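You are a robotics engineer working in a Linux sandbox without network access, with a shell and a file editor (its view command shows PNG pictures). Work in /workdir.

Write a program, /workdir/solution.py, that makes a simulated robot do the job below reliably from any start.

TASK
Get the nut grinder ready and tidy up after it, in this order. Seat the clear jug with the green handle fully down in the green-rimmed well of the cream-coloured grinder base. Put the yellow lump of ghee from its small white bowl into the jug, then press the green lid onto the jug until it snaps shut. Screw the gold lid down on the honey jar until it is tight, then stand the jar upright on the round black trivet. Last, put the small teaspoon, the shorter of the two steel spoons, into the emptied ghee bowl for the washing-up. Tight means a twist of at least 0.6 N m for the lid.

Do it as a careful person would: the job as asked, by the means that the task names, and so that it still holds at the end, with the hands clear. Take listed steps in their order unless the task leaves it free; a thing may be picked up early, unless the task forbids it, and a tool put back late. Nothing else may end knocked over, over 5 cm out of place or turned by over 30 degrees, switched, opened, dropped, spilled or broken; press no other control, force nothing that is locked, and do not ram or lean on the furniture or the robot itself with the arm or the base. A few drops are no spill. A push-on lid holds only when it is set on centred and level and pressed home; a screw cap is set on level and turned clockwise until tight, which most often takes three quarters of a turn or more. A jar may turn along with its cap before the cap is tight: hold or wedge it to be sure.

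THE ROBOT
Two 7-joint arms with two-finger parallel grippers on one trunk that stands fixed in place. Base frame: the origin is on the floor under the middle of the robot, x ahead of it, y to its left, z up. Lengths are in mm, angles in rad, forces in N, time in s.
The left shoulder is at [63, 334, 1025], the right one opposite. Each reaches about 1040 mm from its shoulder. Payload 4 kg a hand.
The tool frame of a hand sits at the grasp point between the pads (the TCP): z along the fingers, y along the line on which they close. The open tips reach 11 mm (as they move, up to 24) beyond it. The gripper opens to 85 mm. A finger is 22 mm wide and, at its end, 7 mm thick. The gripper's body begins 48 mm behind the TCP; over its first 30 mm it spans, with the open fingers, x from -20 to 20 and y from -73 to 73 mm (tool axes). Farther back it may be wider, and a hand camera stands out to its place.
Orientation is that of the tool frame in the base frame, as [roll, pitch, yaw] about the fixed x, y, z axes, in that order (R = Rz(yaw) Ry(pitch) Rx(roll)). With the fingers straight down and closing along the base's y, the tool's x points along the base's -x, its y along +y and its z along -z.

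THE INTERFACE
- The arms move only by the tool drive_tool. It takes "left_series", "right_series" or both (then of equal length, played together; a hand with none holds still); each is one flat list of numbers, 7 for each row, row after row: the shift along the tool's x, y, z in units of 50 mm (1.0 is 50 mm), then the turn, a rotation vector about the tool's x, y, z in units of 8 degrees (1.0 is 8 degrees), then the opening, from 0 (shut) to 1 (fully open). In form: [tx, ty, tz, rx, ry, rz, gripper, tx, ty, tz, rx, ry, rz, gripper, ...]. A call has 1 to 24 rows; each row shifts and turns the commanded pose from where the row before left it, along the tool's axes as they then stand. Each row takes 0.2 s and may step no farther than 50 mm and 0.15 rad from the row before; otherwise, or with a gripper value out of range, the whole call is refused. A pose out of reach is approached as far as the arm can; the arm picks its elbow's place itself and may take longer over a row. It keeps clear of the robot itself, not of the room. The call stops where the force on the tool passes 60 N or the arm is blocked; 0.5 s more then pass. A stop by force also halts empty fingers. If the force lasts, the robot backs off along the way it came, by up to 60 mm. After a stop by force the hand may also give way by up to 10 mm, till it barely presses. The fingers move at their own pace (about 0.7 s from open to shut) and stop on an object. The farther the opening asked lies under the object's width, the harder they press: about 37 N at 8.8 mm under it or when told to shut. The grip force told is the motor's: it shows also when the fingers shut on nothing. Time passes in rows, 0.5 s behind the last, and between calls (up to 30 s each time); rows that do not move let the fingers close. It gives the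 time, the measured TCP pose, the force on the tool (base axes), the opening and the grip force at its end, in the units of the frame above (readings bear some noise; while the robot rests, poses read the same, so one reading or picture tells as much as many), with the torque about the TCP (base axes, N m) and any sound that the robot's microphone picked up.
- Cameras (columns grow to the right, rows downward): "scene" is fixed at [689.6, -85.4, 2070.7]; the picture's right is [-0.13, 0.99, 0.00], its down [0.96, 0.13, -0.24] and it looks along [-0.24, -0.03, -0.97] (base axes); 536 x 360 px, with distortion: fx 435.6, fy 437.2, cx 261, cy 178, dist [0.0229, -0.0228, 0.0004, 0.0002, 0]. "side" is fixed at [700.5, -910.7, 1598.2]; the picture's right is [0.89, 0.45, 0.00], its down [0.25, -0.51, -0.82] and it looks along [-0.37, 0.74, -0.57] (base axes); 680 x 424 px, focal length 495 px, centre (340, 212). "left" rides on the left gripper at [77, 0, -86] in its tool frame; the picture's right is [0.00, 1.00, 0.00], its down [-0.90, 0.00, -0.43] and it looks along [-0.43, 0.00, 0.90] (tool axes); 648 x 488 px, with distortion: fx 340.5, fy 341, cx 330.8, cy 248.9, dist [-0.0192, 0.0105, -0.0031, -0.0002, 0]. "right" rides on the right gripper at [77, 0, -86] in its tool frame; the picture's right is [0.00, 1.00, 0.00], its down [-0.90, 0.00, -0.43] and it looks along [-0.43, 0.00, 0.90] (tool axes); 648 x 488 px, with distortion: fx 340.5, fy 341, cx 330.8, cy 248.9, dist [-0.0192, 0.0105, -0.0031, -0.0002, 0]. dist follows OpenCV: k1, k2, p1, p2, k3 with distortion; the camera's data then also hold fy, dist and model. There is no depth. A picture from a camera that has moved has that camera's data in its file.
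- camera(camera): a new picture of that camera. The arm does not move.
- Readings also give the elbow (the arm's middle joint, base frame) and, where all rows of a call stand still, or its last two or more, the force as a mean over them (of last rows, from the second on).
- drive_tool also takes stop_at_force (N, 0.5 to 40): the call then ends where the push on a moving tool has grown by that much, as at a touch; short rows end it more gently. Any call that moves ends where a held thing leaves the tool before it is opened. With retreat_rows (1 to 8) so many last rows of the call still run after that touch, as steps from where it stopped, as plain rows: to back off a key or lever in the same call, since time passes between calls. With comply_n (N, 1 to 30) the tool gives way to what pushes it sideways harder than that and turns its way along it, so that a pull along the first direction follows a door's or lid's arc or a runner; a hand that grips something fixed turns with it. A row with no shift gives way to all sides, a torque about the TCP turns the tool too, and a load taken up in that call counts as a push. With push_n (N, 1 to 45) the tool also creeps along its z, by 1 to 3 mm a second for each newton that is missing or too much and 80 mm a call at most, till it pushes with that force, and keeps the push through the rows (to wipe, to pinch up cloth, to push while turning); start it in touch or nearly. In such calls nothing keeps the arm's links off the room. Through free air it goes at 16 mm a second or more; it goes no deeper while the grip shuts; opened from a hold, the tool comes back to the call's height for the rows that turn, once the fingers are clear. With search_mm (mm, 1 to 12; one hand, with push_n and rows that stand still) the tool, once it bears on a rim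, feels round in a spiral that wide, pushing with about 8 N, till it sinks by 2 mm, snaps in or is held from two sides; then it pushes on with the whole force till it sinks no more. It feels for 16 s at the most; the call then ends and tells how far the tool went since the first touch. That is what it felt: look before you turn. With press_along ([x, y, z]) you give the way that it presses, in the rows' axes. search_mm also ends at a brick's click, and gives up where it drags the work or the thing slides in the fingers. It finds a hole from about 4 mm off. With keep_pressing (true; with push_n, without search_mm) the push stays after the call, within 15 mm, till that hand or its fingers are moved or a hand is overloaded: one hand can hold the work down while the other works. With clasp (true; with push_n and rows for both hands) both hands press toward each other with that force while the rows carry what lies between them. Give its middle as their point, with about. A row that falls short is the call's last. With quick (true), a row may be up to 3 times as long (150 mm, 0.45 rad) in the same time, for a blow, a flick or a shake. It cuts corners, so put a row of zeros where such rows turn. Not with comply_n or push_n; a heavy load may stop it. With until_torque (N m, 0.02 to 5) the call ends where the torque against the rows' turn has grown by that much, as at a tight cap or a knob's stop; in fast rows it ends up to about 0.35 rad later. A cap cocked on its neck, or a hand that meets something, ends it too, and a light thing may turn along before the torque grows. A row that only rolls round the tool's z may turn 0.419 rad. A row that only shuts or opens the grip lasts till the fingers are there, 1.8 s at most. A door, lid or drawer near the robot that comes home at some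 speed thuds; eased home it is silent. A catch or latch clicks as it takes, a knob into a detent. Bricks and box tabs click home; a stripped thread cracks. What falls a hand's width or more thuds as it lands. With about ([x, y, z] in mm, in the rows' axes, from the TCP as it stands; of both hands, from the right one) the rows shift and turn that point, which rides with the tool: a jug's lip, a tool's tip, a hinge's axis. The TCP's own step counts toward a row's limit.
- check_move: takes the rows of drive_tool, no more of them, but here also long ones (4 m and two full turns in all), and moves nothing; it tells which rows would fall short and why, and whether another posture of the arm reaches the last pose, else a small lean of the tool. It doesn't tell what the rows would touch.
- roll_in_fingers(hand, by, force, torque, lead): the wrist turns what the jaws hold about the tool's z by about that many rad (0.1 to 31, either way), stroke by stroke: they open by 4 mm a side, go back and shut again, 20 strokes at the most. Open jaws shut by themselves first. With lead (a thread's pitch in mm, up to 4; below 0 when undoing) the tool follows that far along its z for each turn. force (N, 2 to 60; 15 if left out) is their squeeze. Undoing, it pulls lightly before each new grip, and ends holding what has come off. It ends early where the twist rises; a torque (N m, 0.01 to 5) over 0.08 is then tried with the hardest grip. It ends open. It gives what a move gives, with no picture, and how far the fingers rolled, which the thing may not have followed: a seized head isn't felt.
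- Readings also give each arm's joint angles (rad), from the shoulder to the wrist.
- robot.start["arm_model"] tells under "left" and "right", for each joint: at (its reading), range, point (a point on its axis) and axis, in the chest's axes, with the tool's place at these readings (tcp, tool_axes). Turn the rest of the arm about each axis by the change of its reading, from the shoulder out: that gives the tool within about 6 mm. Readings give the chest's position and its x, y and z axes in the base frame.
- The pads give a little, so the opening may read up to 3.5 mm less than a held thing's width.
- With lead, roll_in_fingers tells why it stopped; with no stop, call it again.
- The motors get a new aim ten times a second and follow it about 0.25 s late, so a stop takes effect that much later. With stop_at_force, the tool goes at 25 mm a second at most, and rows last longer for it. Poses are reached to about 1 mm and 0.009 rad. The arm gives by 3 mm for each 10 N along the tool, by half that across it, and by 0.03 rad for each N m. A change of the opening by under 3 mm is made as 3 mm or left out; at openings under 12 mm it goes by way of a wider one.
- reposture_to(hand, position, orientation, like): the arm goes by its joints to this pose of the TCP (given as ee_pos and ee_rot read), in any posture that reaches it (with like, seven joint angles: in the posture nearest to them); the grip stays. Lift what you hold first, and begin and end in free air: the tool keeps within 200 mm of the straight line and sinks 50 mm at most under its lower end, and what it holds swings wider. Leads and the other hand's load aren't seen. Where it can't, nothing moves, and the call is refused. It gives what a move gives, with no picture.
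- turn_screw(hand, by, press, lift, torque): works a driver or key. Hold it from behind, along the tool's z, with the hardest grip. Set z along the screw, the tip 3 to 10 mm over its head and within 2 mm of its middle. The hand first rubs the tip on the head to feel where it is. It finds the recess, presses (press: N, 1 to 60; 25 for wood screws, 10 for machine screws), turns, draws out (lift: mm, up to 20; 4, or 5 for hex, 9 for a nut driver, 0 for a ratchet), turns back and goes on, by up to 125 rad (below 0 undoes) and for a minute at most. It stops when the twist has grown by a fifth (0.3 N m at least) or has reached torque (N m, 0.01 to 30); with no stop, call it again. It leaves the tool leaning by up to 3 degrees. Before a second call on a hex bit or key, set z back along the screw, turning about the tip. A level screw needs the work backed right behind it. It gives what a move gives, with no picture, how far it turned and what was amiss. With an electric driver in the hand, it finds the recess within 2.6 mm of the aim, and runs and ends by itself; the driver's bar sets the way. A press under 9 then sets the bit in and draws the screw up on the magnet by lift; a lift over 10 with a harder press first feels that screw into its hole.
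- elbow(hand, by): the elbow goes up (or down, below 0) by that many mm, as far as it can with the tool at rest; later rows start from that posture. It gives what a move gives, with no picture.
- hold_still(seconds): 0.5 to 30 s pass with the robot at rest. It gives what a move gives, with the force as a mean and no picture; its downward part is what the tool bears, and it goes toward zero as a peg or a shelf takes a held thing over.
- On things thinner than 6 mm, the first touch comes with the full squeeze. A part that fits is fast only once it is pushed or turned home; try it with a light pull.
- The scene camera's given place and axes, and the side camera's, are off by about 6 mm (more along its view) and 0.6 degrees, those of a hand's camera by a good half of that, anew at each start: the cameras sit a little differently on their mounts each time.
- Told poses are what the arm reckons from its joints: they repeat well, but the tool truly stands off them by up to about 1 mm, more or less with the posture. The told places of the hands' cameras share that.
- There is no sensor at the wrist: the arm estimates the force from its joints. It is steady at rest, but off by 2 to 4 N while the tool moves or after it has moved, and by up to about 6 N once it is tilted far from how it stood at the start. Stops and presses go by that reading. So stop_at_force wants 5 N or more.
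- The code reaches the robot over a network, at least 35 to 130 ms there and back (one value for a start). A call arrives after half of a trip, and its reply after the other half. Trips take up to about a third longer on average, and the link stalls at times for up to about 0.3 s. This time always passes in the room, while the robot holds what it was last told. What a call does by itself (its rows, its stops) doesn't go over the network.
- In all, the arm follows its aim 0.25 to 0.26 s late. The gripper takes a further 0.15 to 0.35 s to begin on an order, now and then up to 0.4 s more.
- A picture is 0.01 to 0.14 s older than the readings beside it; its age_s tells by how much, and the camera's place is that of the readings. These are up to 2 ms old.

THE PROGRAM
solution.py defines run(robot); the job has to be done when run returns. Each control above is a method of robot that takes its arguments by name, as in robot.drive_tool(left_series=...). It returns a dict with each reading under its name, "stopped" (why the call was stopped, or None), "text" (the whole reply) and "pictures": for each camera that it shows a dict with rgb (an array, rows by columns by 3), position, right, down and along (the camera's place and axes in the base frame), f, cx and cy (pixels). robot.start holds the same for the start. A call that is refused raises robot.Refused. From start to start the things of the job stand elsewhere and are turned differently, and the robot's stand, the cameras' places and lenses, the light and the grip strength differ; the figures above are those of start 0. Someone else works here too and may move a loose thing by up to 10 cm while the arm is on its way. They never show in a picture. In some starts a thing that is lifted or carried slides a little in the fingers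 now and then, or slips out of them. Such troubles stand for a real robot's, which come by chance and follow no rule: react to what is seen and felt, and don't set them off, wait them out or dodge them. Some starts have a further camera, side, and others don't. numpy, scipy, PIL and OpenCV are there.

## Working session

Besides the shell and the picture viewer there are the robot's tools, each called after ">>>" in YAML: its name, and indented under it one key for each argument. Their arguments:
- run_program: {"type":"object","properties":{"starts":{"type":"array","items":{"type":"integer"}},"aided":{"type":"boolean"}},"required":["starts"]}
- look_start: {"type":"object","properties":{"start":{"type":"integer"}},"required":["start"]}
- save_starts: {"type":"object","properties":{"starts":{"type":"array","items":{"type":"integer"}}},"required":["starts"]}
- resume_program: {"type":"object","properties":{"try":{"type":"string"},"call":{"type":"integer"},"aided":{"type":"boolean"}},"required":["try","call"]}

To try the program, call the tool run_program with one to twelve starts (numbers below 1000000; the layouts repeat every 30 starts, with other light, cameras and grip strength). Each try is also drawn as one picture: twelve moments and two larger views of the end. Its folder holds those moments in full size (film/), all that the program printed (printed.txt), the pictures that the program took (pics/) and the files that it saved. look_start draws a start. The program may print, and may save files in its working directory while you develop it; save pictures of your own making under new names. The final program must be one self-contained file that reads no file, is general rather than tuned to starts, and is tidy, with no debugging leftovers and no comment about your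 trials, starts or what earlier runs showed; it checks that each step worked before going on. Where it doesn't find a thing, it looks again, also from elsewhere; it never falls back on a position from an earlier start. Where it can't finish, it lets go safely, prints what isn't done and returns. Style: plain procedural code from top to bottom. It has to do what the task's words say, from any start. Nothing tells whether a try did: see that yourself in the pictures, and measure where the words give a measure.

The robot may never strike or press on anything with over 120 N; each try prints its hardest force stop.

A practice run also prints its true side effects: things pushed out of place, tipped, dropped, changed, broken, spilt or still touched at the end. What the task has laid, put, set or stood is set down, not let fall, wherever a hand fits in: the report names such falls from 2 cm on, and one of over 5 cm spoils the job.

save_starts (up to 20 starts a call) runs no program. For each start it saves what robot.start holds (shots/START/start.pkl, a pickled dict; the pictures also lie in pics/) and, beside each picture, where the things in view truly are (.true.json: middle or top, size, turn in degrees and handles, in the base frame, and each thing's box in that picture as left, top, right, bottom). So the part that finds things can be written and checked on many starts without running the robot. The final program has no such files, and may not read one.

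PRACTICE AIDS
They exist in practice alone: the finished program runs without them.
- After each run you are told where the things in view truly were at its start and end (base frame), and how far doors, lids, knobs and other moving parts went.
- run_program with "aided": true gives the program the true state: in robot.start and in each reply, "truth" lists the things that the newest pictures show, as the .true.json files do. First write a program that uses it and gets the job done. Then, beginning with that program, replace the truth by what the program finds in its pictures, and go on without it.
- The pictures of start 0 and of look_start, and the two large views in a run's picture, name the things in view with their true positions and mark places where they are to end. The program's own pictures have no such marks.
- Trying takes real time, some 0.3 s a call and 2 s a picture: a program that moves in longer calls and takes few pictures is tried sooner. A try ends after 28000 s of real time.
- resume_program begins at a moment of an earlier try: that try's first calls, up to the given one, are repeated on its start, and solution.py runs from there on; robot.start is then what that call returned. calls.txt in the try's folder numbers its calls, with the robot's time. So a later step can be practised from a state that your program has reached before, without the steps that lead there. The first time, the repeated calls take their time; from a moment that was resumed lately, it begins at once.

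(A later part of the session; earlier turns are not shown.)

```bash
cd /workdir; sed -n 1,700p dev/final.py
```

```text
"""Gets the nut grinder ready and tidies up after it.

Lengths are in mm and angles in degrees unless said otherwise. Things are found with the hand cameras, by fitting
their known outlines and colours to the pictures. Each step first looks whether its work is done and acts only if it
is not, so running a step again both checks and mends it.
"""
import cv2
import numpy as np
from numpy.linalg import norm
from scipy.optimize import least_squares
from scipy.spatial.transform import Rotation

TABLE = 900.0                       # height of the counter
HIGH = TABLE + 265                  # a hand travels over everything at this height
JAR_CARRY = TABLE + 86              # the hand carries the jar at this height
EYE = TABLE + 380                   # a hand camera looks down from this height
FAR = 980.0                         # a hand seeks nothing farther than this from its shoulder
COUNTER = (np.array([560.0, 0.0]), np.array([330.0, 660.0]))    # middle and half size of the part that is searched
SHOULDER = {"left": np.array([60.0, 330.0, 1025.0]), "right": np.array([60.0, -330.0, 1025.0])}
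PARKED = {"left": np.array([350.0, 460.0, 1200.0]), "right": np.array([350.0, -460.0, 1200.0])}
OTHER = {"left": "right", "right": "left"}
CAMERA = np.array([77.0, 0.0, -86.0])                           # in the tool's frame
DOWNWARD = np.diag([1.0, -1.0, -1.0])
UP = np.array([0.0, 0.0, 1.0])
STONE = np.array([60.0, 47.0, 37.5])                            # the counter's middling colour in plain light
TIGHT = 0.9                         # N m: the twist asked for, and a margin for the reading

# The feet of things that stand on others, as heights over the counter.
IN_WELL, ON_JUG, ON_JAR, ON_TRIVET = 74, 175, 87, 18

# rings: (height, radius) of round edges. patches: (height, inner radius, outer radius, colour, weight).
# feet: the heights at which the thing may stand. sure: the least score for a view from straight above.
# close: the least score and the greatest offset for a half hidden view from close by.
THINGS = {
    "well": dict(rings=[(87, 66.7), (87, 61.3)],
                 patches=[(87, 0, 14, "green", 0.5), (87, 45, 64, "green", 0.5), (87, 71, 76, "green", -0.5)],
                 feet=[0], sure=1.4),
    "jug": dict(rings=[(110, 62.5), (110, 59.8)], patches=[],
                feet=[0, IN_WELL, IN_WELL + 7, IN_WELL + 14], sure=0.68, close=(0.15, 6)),
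    "ghee": dict(rings=[], patches=[(28, 0, 19, "yellow", 0.6), (28, 0, 28, "yellow", 0.6), (28, 36, 46, "yellow", -1),
                                    (28, 0, 19, "bright", 0.6)], feet=[0], sure=1.15, close=(0.8, 12)),
    "green lid": dict(rings=[(11.5, 66.6), (34, 16.7)], patches=[(11, 35, 63, "green", 0.7), (35, 0, 13, "green", -0.7)],
                      feet=[0, ON_JUG, ON_JUG + 5, ON_JUG + 10], sure=0.95, close=(0.7, 4)),
    "gold lid": dict(rings=[(13, 28.8), (13, 13.8)], patches=[(13, 18, 28, "gold", 0.7), (13, 35, 42, "gold", -0.7)],
                     feet=[0, ON_TRIVET, ON_JAR, ON_JAR + ON_TRIVET], sure=0.95, close=(0.6, 3.5)),
    "jar": dict(rings=[(96, 25.5), (96, 23.5), (60, 35.5)], patches=[(55, 0, 18, "red", 0.25), (55, 42, 52, "red", -0.25)],
                feet=[0]),
    "honey": dict(rings=[(85, 21.7)], patches=[(85, 0, 21, "red", 0.7), (85, 23, 27, "red", -0.7)],
                  feet=[0], sure=0.9, close=(0.7, 4)),
    "trivet": dict(rings=[(17, 79.6), (17, 71.6)], patches=[(17, 73, 78, "grey", 0.3)], feet=[0], sure=0.75),
    "bowl": dict(rings=[(49.5, 58.2)], patches=[(49, 46, 55, "white", 0.3), (15, 0, 20, "white", 0.7)], feet=[0], sure=1.4),
    "teaspoon": dict(feet=[0], sure=0.95, close=(0.5, 5)),
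}
# Half the teaspoon's width along its length, from the end of its handle to its tip.
SPOON = np.array([[-69.5, -68, -64, -50, -20, 0, 20, 24, 27, 32, 38, 46, 54, 61, 67, 70],
                  [0, 3, 4.5, 4.5, 3.5, 2.7, 2.4, 3.2, 8, 11.7, 13.7, 14.6, 13.3, 10.5, 6, 0]]).T
LONG_SPOON = 1.35                   # the other spoon's size, as a multiple of the teaspoon's

S = {}                              # the robot, its latest readings and all that has been found out


class Setback(Exception):
    """Something was not as it should be, and the step has to begin again."""


class Slipped(Setback):
    """The fingers no longer feel what they held."""


# ------------------------------------------------------------------------------------------------------- geometry

def rotvec(v):
    return Rotation.from_rotvec(np.asarray(v, float)).as_matrix()


def about_z(degrees):
    return rotvec(np.radians(degrees) * UP)


def turn_between(R0, R1):
    return Rotation.from_matrix(R1 @ R0.T).as_rotvec()


def wrap(degrees):
    return (degrees + 180.0) % 360.0 - 180.0


def unit(degrees):
    return np.stack([np.cos(np.radians(degrees)), np.sin(np.radians(degrees))], -1)


def angle(v):
    return np.degrees(np.arctan2(v[1], v[0]))


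def at(xy, z):
    xy = np.asarray(xy, float)[..., :2]
    return np.concatenate([xy, np.full(xy.shape[:-1] + (1,), z, float)], -1)


def grid(centre, half, step):
    nx, ny = np.round(np.broadcast_to(half, 2) / step)
    return centre + step * np.stack(np.meshgrid(np.arange(-nx, nx + 1), np.arange(-ny, ny + 1), indexing="ij"), -1)


# ------------------------------------------------------------------------------------------------------- pictures

def above(x, limit, soft):
    return np.clip((x - limit) / soft + 0.5, 0.0, 1.0)


def blur(image, sigma):
    return cv2.GaussianBlur(image, (0, 0), sigma)


def hues(rgb):
    """How far each pixel leans to green, and how far from blue to red, whatever its brightness."""
    r, g, b = cv2.split(blur(rgb, 1.0) + 4)
    return np.log(g * g / (r * b)), np.log(r / b)


def balanced(view):
    """The view's picture without its camera's colour cast. What is burnt out stays white."""
    return np.minimum(view["rgb"] * view["gain"], 255 * view["gain"].min()).astype(np.float32)


def colour_maps(view):
    """For each colour that tells things apart, how much of it each pixel has, from 0 to 1."""
    rgb = balanced(view)
    r, g, b = cv2.split(blur(rgb, 1.0) + 4)
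    tint, warmth = hues(rgb)
    yellow = above(tint - np.maximum(0.27, 0.47 * warmth), 0, 0.08) * above(warmth, 0.37, 0.1) * above(r - b, 58, 20)
    burnt_out = above(np.minimum(r, g), 242 * view["gain"].min(), 12) * above(blur(yellow, 9), 0.1, 0.08)
    return {"yellow": np.maximum(yellow, burnt_out),
            "bright": above(g, 145, 50),
            "green": above(tint, 0.22, 0.08) * above(-warmth, -0.52, 0.12) * above(g, 55, 20),
            "gold": above(tint, 0.3, 0.15) * above(warmth, 0.7, 0.2) * above(g, 55, 30),
            "white": above(-abs(tint - 0.05), -0.17, 0.08) * above(-warmth, -0.42, 0.15) * above(g, 95, 40),
            "grey": above(-abs(tint), -0.12, 0.08) * above(-warmth, -0.3, 0.15) * above(-g, -150, 60),
            "steel": above(-abs(tint), -0.17, 0.1) * above(-warmth, -0.36, 0.2) * above(b, 62, 40),
            "red": above(-tint, 0.2, 0.2),
            "streaked": above(abs(np.log(g / blur(g, 3))), 0.07, 0.02)}


def layer_of(view, name):
    """The logarithm of a view's picture, its edges or a colour map, with NaN where the fingers hide the room."""
    if name not in view["layers"]:
        if name == "log":
            layer = np.log(view["rgb"] * view["gain"] + 12)
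        elif name == "edges":
            layer = edge_layers(blur(layer_of(view, "log"), 1.0), 0.12)
        else:
            layer = colour_maps(view)[name]
        view["layers"][name] = layer.astype(np.float32)
        view["layers"][name][view["hidden"]] = np.nan
    return view["layers"][name]


def make_view(picture, tool, opening, seat, gain):
    """A hand camera's picture with the camera's data, and with the pixels that the fingers hide."""
    u, _, vt = np.linalg.svd(np.array([picture["right"], picture["down"], picture["along"]], float))
    view = reseated({"told": (np.array(picture["position"], float), u @ vt), "tool": tool,
                     "f": np.array([picture["f"], picture.get("fy", picture["f"])], float),
                     "c": np.array([picture["cx"], picture["cy"]], float),
                     "dist": np.array(picture.get("dist", np.zeros(5)), float),
                     "rgb": np.asarray(picture["rgb"], np.uint8), "gain": gain, "layers": {}}, seat)
    rows, columns, _ = view["rgb"].shape
    sight = rays(view, np.stack(np.meshgrid(np.arange(columns), np.arange(rows)), -1)) @ tool[1]
    eye = (view["at"] - tool[0]) @ tool[1]
    hidden = np.zeros((rows, columns), bool)
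    for x in (13, -13):
        _, y, z = np.moveaxis(eye + sight * ((x - eye[0]) / np.minimum(sight[..., :1], -1e-3)), -1, 0)
        out = abs(y) - opening / 2
        hidden |= (z < 27 - opening / 7) & (out > -2.5) & (out < 15 + 1.5 * np.maximum(10 - z, 0))
    return {**view, "hidden": hidden | (z < -32)}


def reseated(view, seat):
    """The view with its camera shifted and turned by the error of its mount."""
    position, axes = view["told"]
    return {**view, "at": position + seat[:3] @ axes, "axes": rotvec(seat[3:]) @ axes}


def distort(n, d):
    x, y = n[..., 0], n[..., 1]
    r2 = np.minimum(x * x + y * y, 2.5)
    k = 1 + r2 * (d[0] + r2 * (d[1] + r2 * d[4]))
    return np.stack([x * k + 2 * d[2] * x * y + d[3] * (r2 + 2 * x * x),
                     y * k + d[2] * (r2 + 2 * y * y) + 2 * d[3] * x * y], -1)


def project(view, points):
    q = (points - view["at"]) @ view["axes"].T
    return distort(np.clip(q[..., :2] / np.maximum(q[..., 2:], 1e-3), -5, 5), view["dist"]) * view["f"] + view["c"]


def rays(view, pixels):
    n = seen = (pixels - view["c"]) / view["f"]
    for _ in range(3):
        n = n + seen - distort(n, view["dist"])
    return at(n, 1.0) @ view["axes"]


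def on_plane(view, sight, point, normal):
    return view["at"] + sight * ((point - view["at"]) @ normal / (sight @ normal))[..., None]


def sample(view, layer, points):
    """A layer of the view at a 2-D array of points in the room; NaN where they are not seen."""
    pixels = project(view, points).astype(np.float32)
    return cv2.remap(layer_of(view, layer), pixels[..., 0], pixels[..., 1], cv2.INTER_LINEAR, borderValue=(np.nan,) * 4)


def area_of(views, layer, centre, radius, height):
    """How many square mm of a level disc have a colour, as a mean over the views."""
    cells = grid(centre, radius, 1.0)
    inside = norm(cells - centre, axis=-1) < radius
    return np.mean([np.nansum(sample(view, layer, at(cells, TABLE + height))[inside]) for view in views])


def peak(score):
    """Row and column of the best score, to a fraction of a cell."""
    i, j = np.unravel_index(score[1:-1, 1:-1].argmax(), np.array(score.shape) - 2)
    near = score[i:i + 3, j:j + 3]
    slope = np.array([near[2, 1] - near[0, 1], near[1, 2] - near[1, 0]]) / 2
    bow = 2 * near[1, 1] - np.array([near[2, 1] + near[0, 1], near[1, 2] + near[1, 0]])
    return np.array([i, j]) + 1 + np.clip(slope / np.maximum(bow, 1e-9), -1, 1)


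def find_gain(views, centre):
    """The factors for red, green and blue with which a camera shows the stone counter in its own colour."""
    tones = np.concatenate([sample(view, "log", at(grid(centre, 220, 4.0), TABLE)).reshape(-1, 3) for view in views])
    tones = tones[np.isfinite(tones[:, 0])]
    dark = tones.max(1) < np.percentile(tones.max(1), 30) + 0.55
    return STONE / (np.exp(np.median(tones[dark], 0)) - 12)


def stone_matches(views, centre, reach):
    """Rows of two views' numbers and the pixels at which they show the same spot of the stone counter."""
    points = at(grid(centre, 330, 1.0), TABLE)
    stone = []
    for view in views:
        tone = sample(view, "log", points)
        dark = cv2.blur((tone.max(-1) < np.log(160)).astype(np.float32), (49, 49)) > 0.995
        brown = cv2.blur(np.nan_to_num(tone[..., 0] - tone[..., 2]), (37, 37)) > 0.08
        red = np.nan_to_num(tone[..., 0], nan=4.0)
        stone.append((blur(red, 1.2) - blur(red, 6), dark & brown))
    found = []
    wide = 18 + reach
    for a, (first, bare_a) in enumerate(stone):
        for b, (second, bare_b) in enumerate(stone[:a]):
            for i, j in 40 + 24 * np.argwhere((bare_a & bare_b)[40:-40:24, 40:-40:24]):
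                score = cv2.matchTemplate(second[i - wide:i + wide + 1, j - wide:j + wide + 1],
                                          first[i - 18:i + 19, j - 18:j + 19], cv2.TM_CCOEFF_NORMED)
                if score[1:-1, 1:-1].max() >= max(0.7, score.max()):
                    there = points[i, j] + at(peak(score) - reach, 0)
                    found.append([a, b, *project(views[a], points[i, j]), *project(views[b], there)])
    return np.array(found).reshape(-1, 6)


def seat_misfit(seat, views, pairs, spread):
    gap = np.zeros((len(pairs), 3))
    for k, view in enumerate(reseated(view, seat) for view in views):
        first, second = pairs[:, 0] == k, pairs[:, 1] == k
        gap[first] += on_plane(view, rays(view, pairs[first, 2:4]), TABLE * UP, UP)
        gap[second] -= on_plane(view, rays(view, pairs[second, 4:6]), TABLE * UP, UP)
    return np.concatenate([gap[:, :2].ravel(), 0.7 * seat / spread])


def find_seat(views, centre):
    """The error of a hand camera's mount: the one with which its views agree about the counter."""
    spread = np.array([2.5, 2.5, 3.5, 0.005, 0.005, 0.005])
    seat = np.zeros(6)
    for reach in (18, 4):
        pairs = stone_matches([reseated(view, seat) for view in views], centre, reach)
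        seat = least_squares(seat_misfit, seat, args=(views, pairs, spread), loss="soft_l1", f_scale=0.7,
                             x_scale=spread).x
    return seat


# ------------------------------------------------------------------------------------------------- finding things

def edge_layers(image, faint):
    """Cosine and sine of twice the direction across the edges, fading where they are faint, and a layer of ones."""
    down, right = (cv2.Sobel(image, -1, *order) / 8 for order in ((0, 1), (1, 0)))
    strength = (down ** 2 + right ** 2).sum(-1) + faint ** 2
    return np.dstack([(down ** 2 - right ** 2).sum(-1), 2 * (down * right).sum(-1), strength]) / strength[..., None]


def edge_field(views, points, step):
    """The edge layers at a level grid of points, summed over the views."""
    total = 0
    for view in views:
        pixels_per_step = step * view["f"][0] / norm(points - view["at"], axis=-1)
        total += np.nan_to_num(edge_layers(sample(view, "log", points), 0.1 * np.minimum(pixels_per_step, 1.0)))
    return total.astype(np.float32)


def colour_field(views, points, colour):
    """A colour at the points, summed over the views, and the count of views that see each."""
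    values = (sample(view, colour, points) for view in views)
    return sum(np.dstack([np.nan_to_num(value), np.isfinite(value)]) for value in values)


def gather(field, kernels):
    """Mean of a field under its kernels. Its last layer counts the views; what is little seen counts little."""
    sums = [cv2.filter2D(field[..., k], -1, kernel.astype(np.float32), borderType=cv2.BORDER_CONSTANT)
< truncated lines 308-364 >


def refine(views, guess, half):
    """The fit of a thing within a few mm of a guess. A fit holds name, xy, foot, turn and score."""
    name, foot, turn = guess["name"], guess["foot"], guess["turn"]
    cells = grid(guess["xy"], half + 84, 0.7)
    inner = (slice(120, -120),) * 2
    if name == "teaspoon":
        score, turns = (layer[inner] for layer in spoon_score(views, cells, 0.7, turn + np.arange(-3, 4)))
        turn = turns.flat[score.argmax()]
    else:
        score = round_score(views, name, cells, 0.7, foot)[inner]
    xy, score = cells[inner][0, 0] + 0.7 * peak(score), score.max()
    if name == "jug":
        turn, plain = handle_of(views, xy, 68, foot + 93, "green")
        score += 0.5 * plain
    return {"name": name, "xy": xy, "foot": foot, "turn": turn, "score": score}


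def is_lookalike(views, fit):
    """Whether a fit of the ghee is in truth the gold lid or a wooden tool, or one of the teaspoon the long spoon."""
    if fit["name"] == "ghee":
        return (refine(views, {**fit, "name": "gold lid"}, 8)["score"] > 1.1
                or handle_of(views, fit["xy"], 48, 28, "yellow")[1] > 0.45)
    if fit["name"] == "teaspoon":
        longer, _ = spoon_score(views, grid(fit["xy"], 135, 1.0), 1.0, fit["turn"] + np.arange(-4, 5, 2), LONG_SPOON)
        return longer[110:-110, 110:-110].max() > fit["score"]
    return False


def ranked_fits(views, name, centre, half, count):
    """Up to count fits of a thing within half of centre along x and y, the best first."""
    step = 1.5 if name == "teaspoon" else 2.0
    cells = grid(centre, half + 84, step)
    guesses = []
    for foot in THINGS[name]["feet"]:
        if name == "teaspoon":
            score, turns = spoon_score(views, cells, step, np.arange(0, 360, 4))
        else:
            score, turns = round_score(views, name, cells, step, foot), np.zeros(cells.shape[:2])
        score[(abs(cells - centre) > half).any(-1)] = -9
        tops = np.flatnonzero(score == cv2.dilate(score, np.ones((15, 15))))
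        for k in tops[np.argsort(-score.flat[tops])[:25]]:
            xy = cells.reshape(-1, 2)[k]
            handle = 0.5 * handle_of(views, xy, 68, foot + 93, "green")[1] if name == "jug" else 0
            guesses.append({"name": name, "xy": xy, "foot": foot, "turn": turns.flat[k], "score": score.flat[k] + handle})
    fits = [refine(views, guess, 5) for guess in sorted(guesses, key=lambda guess: -guess["score"])[:count]]
    return (fit for fit in sorted(fits, key=lambda fit: -fit["score"]) if not is_lookalike(views, fit))


def best_fit(views, name, centre, half):
    nothing = {"name": name, "xy": np.array(centre), "foot": 0, "turn": 0, "score": 0.0}
    return next(ranked_fits(views, name, centre, half, 4), nothing)


def edge_match(view, points, along, tries):
    """How well the view's edges run along a held thing's lines, for each try of three shifts and a tilt."""
    p, R = view["tool"]
    turns = (R @ rotvec(np.radians(tries[:, 3:]) * [0, 1, 0])).transpose(0, 2, 1)
    places = p + (tries[:, :3] @ R.T)[:, None] + points @ turns
    tangent = project(view, places + 0.2 * along @ turns) - project(view, places)
    twice = 2 * np.arctan2(-tangent[..., 1], tangent[..., 0])
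    edges = sample(view, "edges", places)
    return edges[..., 0] * np.cos(twice) + edges[..., 1] * np.sin(twice)


def held_jug(view, foot, axes):
    """The middle of the held jug's foot and its axes in the tool's frame, from those that it was taken with.

    It may have slid along the fingers or turned about their closing line since.
    """
    rings = [(h, r, unit(np.linspace(0, 360, int(30 + 1.5 * r), endpoint=False)))
             for h, r in THINGS["jug"]["rings"] + [(28, 6), (3, 56.5)]]
    points = foot + np.concatenate([at(r * spokes, h) for h, r, spokes in rings]) @ axes.T
    along = np.concatenate([at(spokes[:, ::-1] * [-1, 1], 0) for _, _, spokes in rings]) @ axes.T
    best = np.zeros(4)
    for spans in ([4, 1, 16, 15], [1.5, 1, 2, 3], [0.5, 0.5, 0.6, 1]):
        steps = [span * np.linspace(-1, 1, n) for span, n in zip(spans, (7, 3, 21, 21))]
        tries = best + np.stack(np.meshgrid(*steps), -1).reshape(-1, 4)
        match = np.concatenate([edge_match(view, points, along, batch) for batch in np.array_split(tries, 21)])
        seen = np.isfinite(match).sum(1)
        score = np.nansum(match, 1) / np.maximum(seen, seen.mean() + 1)
        best = tries[score.argmax()]
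    if score.max() < 0.28:
        raise Setback("the jug does not sit in the fingers as it should")
    tilt = rotvec([0, np.radians(best[3]), 0])
    return best[:3] + tilt @ foot, tilt @ axes


def outline_misfit(change, view, sight, foot, axes, rings):
    up = rotvec([*change[3:], 0]) @ axes[:, 2]
    middles = [(foot + change[:3] + height * up, radius) for height, radius in rings]
    return np.min([norm(on_plane(view, sight, middle, up) - middle, axis=1) - radius for middle, radius in middles], 0)


def fit_outline(view, sight, foot, axes, rings, scale):
    """The foot and axes of a round thing whose outline lies on lines of sight, and how many of those agree."""
    fit = least_squares(outline_misfit, np.zeros(5), args=(view, sight, foot, axes, rings), loss="cauchy",
                        f_scale=scale, x_scale=[1, 1, 1, 0.02, 0.02])
    return foot + fit.x[:3], rotvec([*fit.x[3:], 0]) @ axes, (abs(fit.fun) < 1).sum()


def held_green_lid(view, foot, axes):
    """The middle of the held green lid's foot and its axes in the tool's frame, from those that it was taken with."""
    height, radius = rim = THINGS["green lid"]["rings"][0]
    p, R = view["tool"]
    foot, axes = p + R @ foot, R @ axes
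    rows = np.arange(180)
    for reach in (18, 6, 3):
        spokes = at(unit(2.0 * rows), 0)[:, None] @ axes.T
        points = foot + height * axes[:, 2] + spokes * np.arange(radius - reach, radius + reach, 0.25)[:, None]
        tone = cv2.GaussianBlur(np.exp(sample(view, "log", points)), (7, 3), 1.2)
        slope = np.nan_to_num(norm(np.gradient(tone, axis=1), axis=-1))
        edge = slope.argmax(1)
        good = (sample(view, "green", points - 2.5 * spokes)[rows, edge] > 0.5) & (slope[rows, edge] > 2)
        if good.sum() < 40:
            raise Setback("the green lid does not sit in the fingers as it should")
        foot, axes, _ = fit_outline(view, points[rows, edge][good] - view["at"], foot, axes, [rim], reach / 10)
    return R.T @ (foot - p), R.T @ axes


def held_gold_lid(view, foot, axes):
    """The middle of the held gold lid's foot and its axes in the tool's frame, from those that it was taken with."""
    tint, warmth = hues(balanced(view))
    outlines, _ = cv2.findContours(((tint > 0.33) & (warmth > 0.55)).astype(np.uint8), cv2.RETR_EXTERNAL,
                                   cv2.CHAIN_APPROX_NONE)
    p, R = view["tool"]
    foot, axes, agreeing = p + R @ foot, R @ axes, 0
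    for scale in (3, 0.4) if outlines else ():
        sight = rays(view, max(outlines, key=cv2.contourArea)[:, 0])
        foot, axes, agreeing = fit_outline(view, sight, foot, axes, [(0, 29), (10, 29.1), (13, 28.3)], scale)
    if agreeing < 200 or norm(foot - p) > 70:
        raise Setback("the gold lid does not sit in the fingers as it should")
    return R.T @ (foot - p), R.T @ axes


# --------------------------------------------------------------------------------------------------------- moving

def note(reply):
    """Keeps the readings and the sounds of a reply."""
    S.update({key: value for key, value in reply.items() if key.startswith(("left_", "right_"))})
    S["heard"] += "".join(line for line in reply.get("text", "").splitlines() if line.startswith("heard"))
    return reply


def pose(hand):
    return np.array(S[hand + "_ee_pos"], float), Rotation.from_euler("xyz", S[hand + "_ee_rot"]).as_matrix()


def outward(hand, p):
    return angle(p[:2] - SHOULDER[hand][:2])


def orient(heading, lean=(0.0, 0.0)):
    """The tool's axes with its camera toward heading, and its fingers swung from straight down by the vector lean."""
    return rotvec(np.radians([lean[1], -lean[0], 0.0])) @ about_z(heading) @ DOWNWARD


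def heading_and_lean(R):
    level = norm(R[:2, 2])
    lean = np.degrees(np.arctan2(level, -R[2, 2])) * R[:2, 2] / max(level, 1e-9)
    return angle(orient(0, lean).T @ R[:, 0] * [1, -1, -1]), lean


def wrist_of(p, R):
    return p - 309.5 * R[:, 2]


def reaches(hand, p, R):
    return norm(wrist_of(p, R) - SHOULDER[hand]) < 715


def within_reach(hand, p, R):
    """The tool's axes, leaning outward as far as the arm needs it to get to p."""
    heading, lean = heading_and_lean(R)
    for extra in range(60):
        R = orient(heading, lean + extra * unit(outward(hand, p)))
        if reaches(hand, p, R):
            break
    return R


def rows_to(hand, p1, R1, step, turn):
    """Rows from the commanded pose to another, turning the way round that the wrist allows."""
    p0, R0 = p, R = S["aim"][hand]
    (heading0, lean0), (heading1, lean1) = heading_and_lean(R0), heading_and_lean(R1)
    out0, out1 = outward(hand, p0), outward(hand, p1)
    swing = wrap(heading1 - out1) - wrap(heading0 - out0) + wrap(out1 - out0)
    count = max(1, int(np.ceil(max(norm(p1 - p0) / step, (abs(swing) + norm(lean1 - lean0)) / turn))))
    rows = []
    for share in np.arange(1, count + 1) / count:
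        q, Q = p0 + share * (p1 - p0), orient(heading0 + share * swing, lean0 + share * (lean1 - lean0))
        rows.append([*(R.T @ (q - p) / 50), *(R.T @ turn_between(R, Q) / np.radians(8)), S["opening"][hand] / 85])
        p, R = q, Q
    return rows


def drive(hand, rows, **options):
    for first in range(0, len(rows), 24):
        series = [float(x) for row in rows[first:first + 24] for x in row]
        reply = note(S["robot"].drive_tool(**{hand + "_series": series}, **options))
        if reply["stopped"]:
            S["aim"] = {each: pose(each) for each in SHOULDER}
            break
    return reply


def move(hand, p, R=None, step=45.0, turn=8.05, touch=None):
    """Moves the tool to a pose. With touch (N) it ends at a contact, and tells whether there was one."""
    p0, R0 = S["aim"][hand]
    R = R0 if R is None else R
    force = np.array(S[hand + "_force"])
    reply = drive(hand, rows_to(hand, p, R, step, turn), **({"stop_at_force": touch} if touch else {}))
    p1, R1 = pose(hand)
    stopped = reply["stopped"]
    if stopped and touch and "row's line" in stopped:
        way = (p - p0) / norm(p - p0)
        S["aim"][hand] = (p0 + way * ((p1 - p0) @ way), R)
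        return True
    if stopped:
        raise (Slipped if "left the tool" in stopped else Setback)(stopped)
    gap, twist = norm(p1 - p), turn_between(R, R1)
    if "out of reach" in reply["text"] and (gap > 8 or norm(twist) > 0.1):
        S["aim"][hand] = (p1, R1)
        raise Setback(f"the {hand} arm fell short")
    # In free air the readings keep the reckoning of the commanded pose from drifting.
    if norm(p - p0) > 40 and (gap > 2.5 or norm(twist) > 0.02):
        S["aim"][hand] = (p1, R1)
        if gap > 40 or norm(S[hand + "_force"] - force) > 15:
            raise Setback(f"the {hand} hand met something")
        return move(hand, p, R, step, turn, touch)
    trust = 0.25 if gap < 2 and norm(S[hand + "_force"]) < 3 else 0.0
    S["aim"][hand] = (p + trust * (p1 - p), rotvec(trust * twist) @ R)
    return False


def resync(hand):
    """Takes a free hand's pose as the commanded one, if the reckoning has strayed from it."""
    if norm(pose(hand)[0] - S["aim"][hand][0]) > 2:
        S["aim"][hand] = pose(hand)


def shift(hand, by, **options):
    return move(hand, S["aim"][hand][0] + by, **options)


def grip(hand, opening):
    S["opening"][hand] = opening
    drive(hand, [[0, 0, 0, 0, 0, 0, opening / 85]])


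def rise(hand, z=HIGH, step=45.0):
    p, R = S["aim"][hand]
    if p[2] < z - 3:
        move(hand, at(p, z), within_reach(hand, at(p, z), R), step)


def travel(hand, p, R, z=HIGH, step=45.0):
    """Goes up to the height z, across, and warily down to a pose. Tells whether it got there without a touch."""
    if norm((p - S["aim"][hand][0])[:2]) > 12:
        rise(hand, z, step)
        if p[2] < z - 3:
            move(hand, at(p, z), within_reach(hand, at(p, z), R), step)
    return not move(hand, p, R, 20, touch=12)


def side_heading(xy):
    """The heading at which the left hand holds a thing from the side with its arm well bent."""
    far = norm(xy[:2] - SHOULDER["left"][:2])
    return outward("left", xy) - np.degrees(np.arccos(np.clip((far ** 2 + 291 ** 2 - 305 ** 2) / (2 * far * 291), -1, 1)))


def from_side(heading):
    return orient(heading, 70 * unit(heading))


def is_sideways(hand):
    return hand == "left" and S["left_joint angles"][5] < 0


def take_posture(hand, p, R, elbow, wrist):
    """Goes to a pose by the arm's joints, with the elbow up, and with it and the wrist bent by about so many rad."""
    out = np.radians(outward(hand, wrist_of(p, R)))
    like = [float(out if hand == "right" else -out), 0, 0, elbow, 0, wrist, 0]
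    for _ in range(6):
        try:
            note(S["robot"].reposture_to(hand=hand, position=p.tolist(), like=like,
                                         orientation=Rotation.from_matrix(R).as_euler("xyz").tolist()))
        except S["robot"].Refused:
            continue
        if norm(pose(hand)[0] - p) < 3:
            S["aim"][hand] = (p, R)
            return
        S["aim"][hand] = pose(hand)
    raise Setback(f"the {hand} arm did not get into its posture")


def sideways_poses():
    """Two poses that lead the left hand from working downward to working sideways: pointing out, then turned in."""
    R = orient(25, 85 * unit(25))
    return [(SHOULDER["left"] + at(300 * unit(25), 200) + 309.5 * R[:, 2], R),
            (PARKED["left"], from_side(side_heading(PARKED["left"])))]


def turn_sideways():
    pointing_out, turned_in = sideways_poses()
    park("left")
    take_posture("left", *pointing_out, 2.1, -0.7)
    move("left", *turned_in)


def park(hand):
    """Takes the hand out to its side, and leaves the arm in its plain posture."""
    p = PARKED[hand]
    R = orient(outward(hand, p))
    rise(hand)
    if is_sideways(hand):
        for waypoint in reversed(sideways_poses()):
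            move(hand, *waypoint)
    elif norm(S["aim"][hand][0] - p) > 5:
        move(hand, p, R)
    if is_sideways(hand) or abs(S[hand + "_joint angles"][2]) > 0.6:
        take_posture(hand, p, R, 1.3, 1.7)


# -------------------------------------------------------------------------------------------------------- looking

def take_view(hand):
    picture = note(S["robot"].camera(camera=hand))["pictures"][hand]
    return make_view(picture, pose(hand), S[hand + "_grip_width"], *S["camera"].get(hand, (np.zeros(6), np.ones(3))))


def view_from(hand, xy, R):
    rise(hand)
    if hand not in S["taken"]:
        S["opening"][hand] = 85
```

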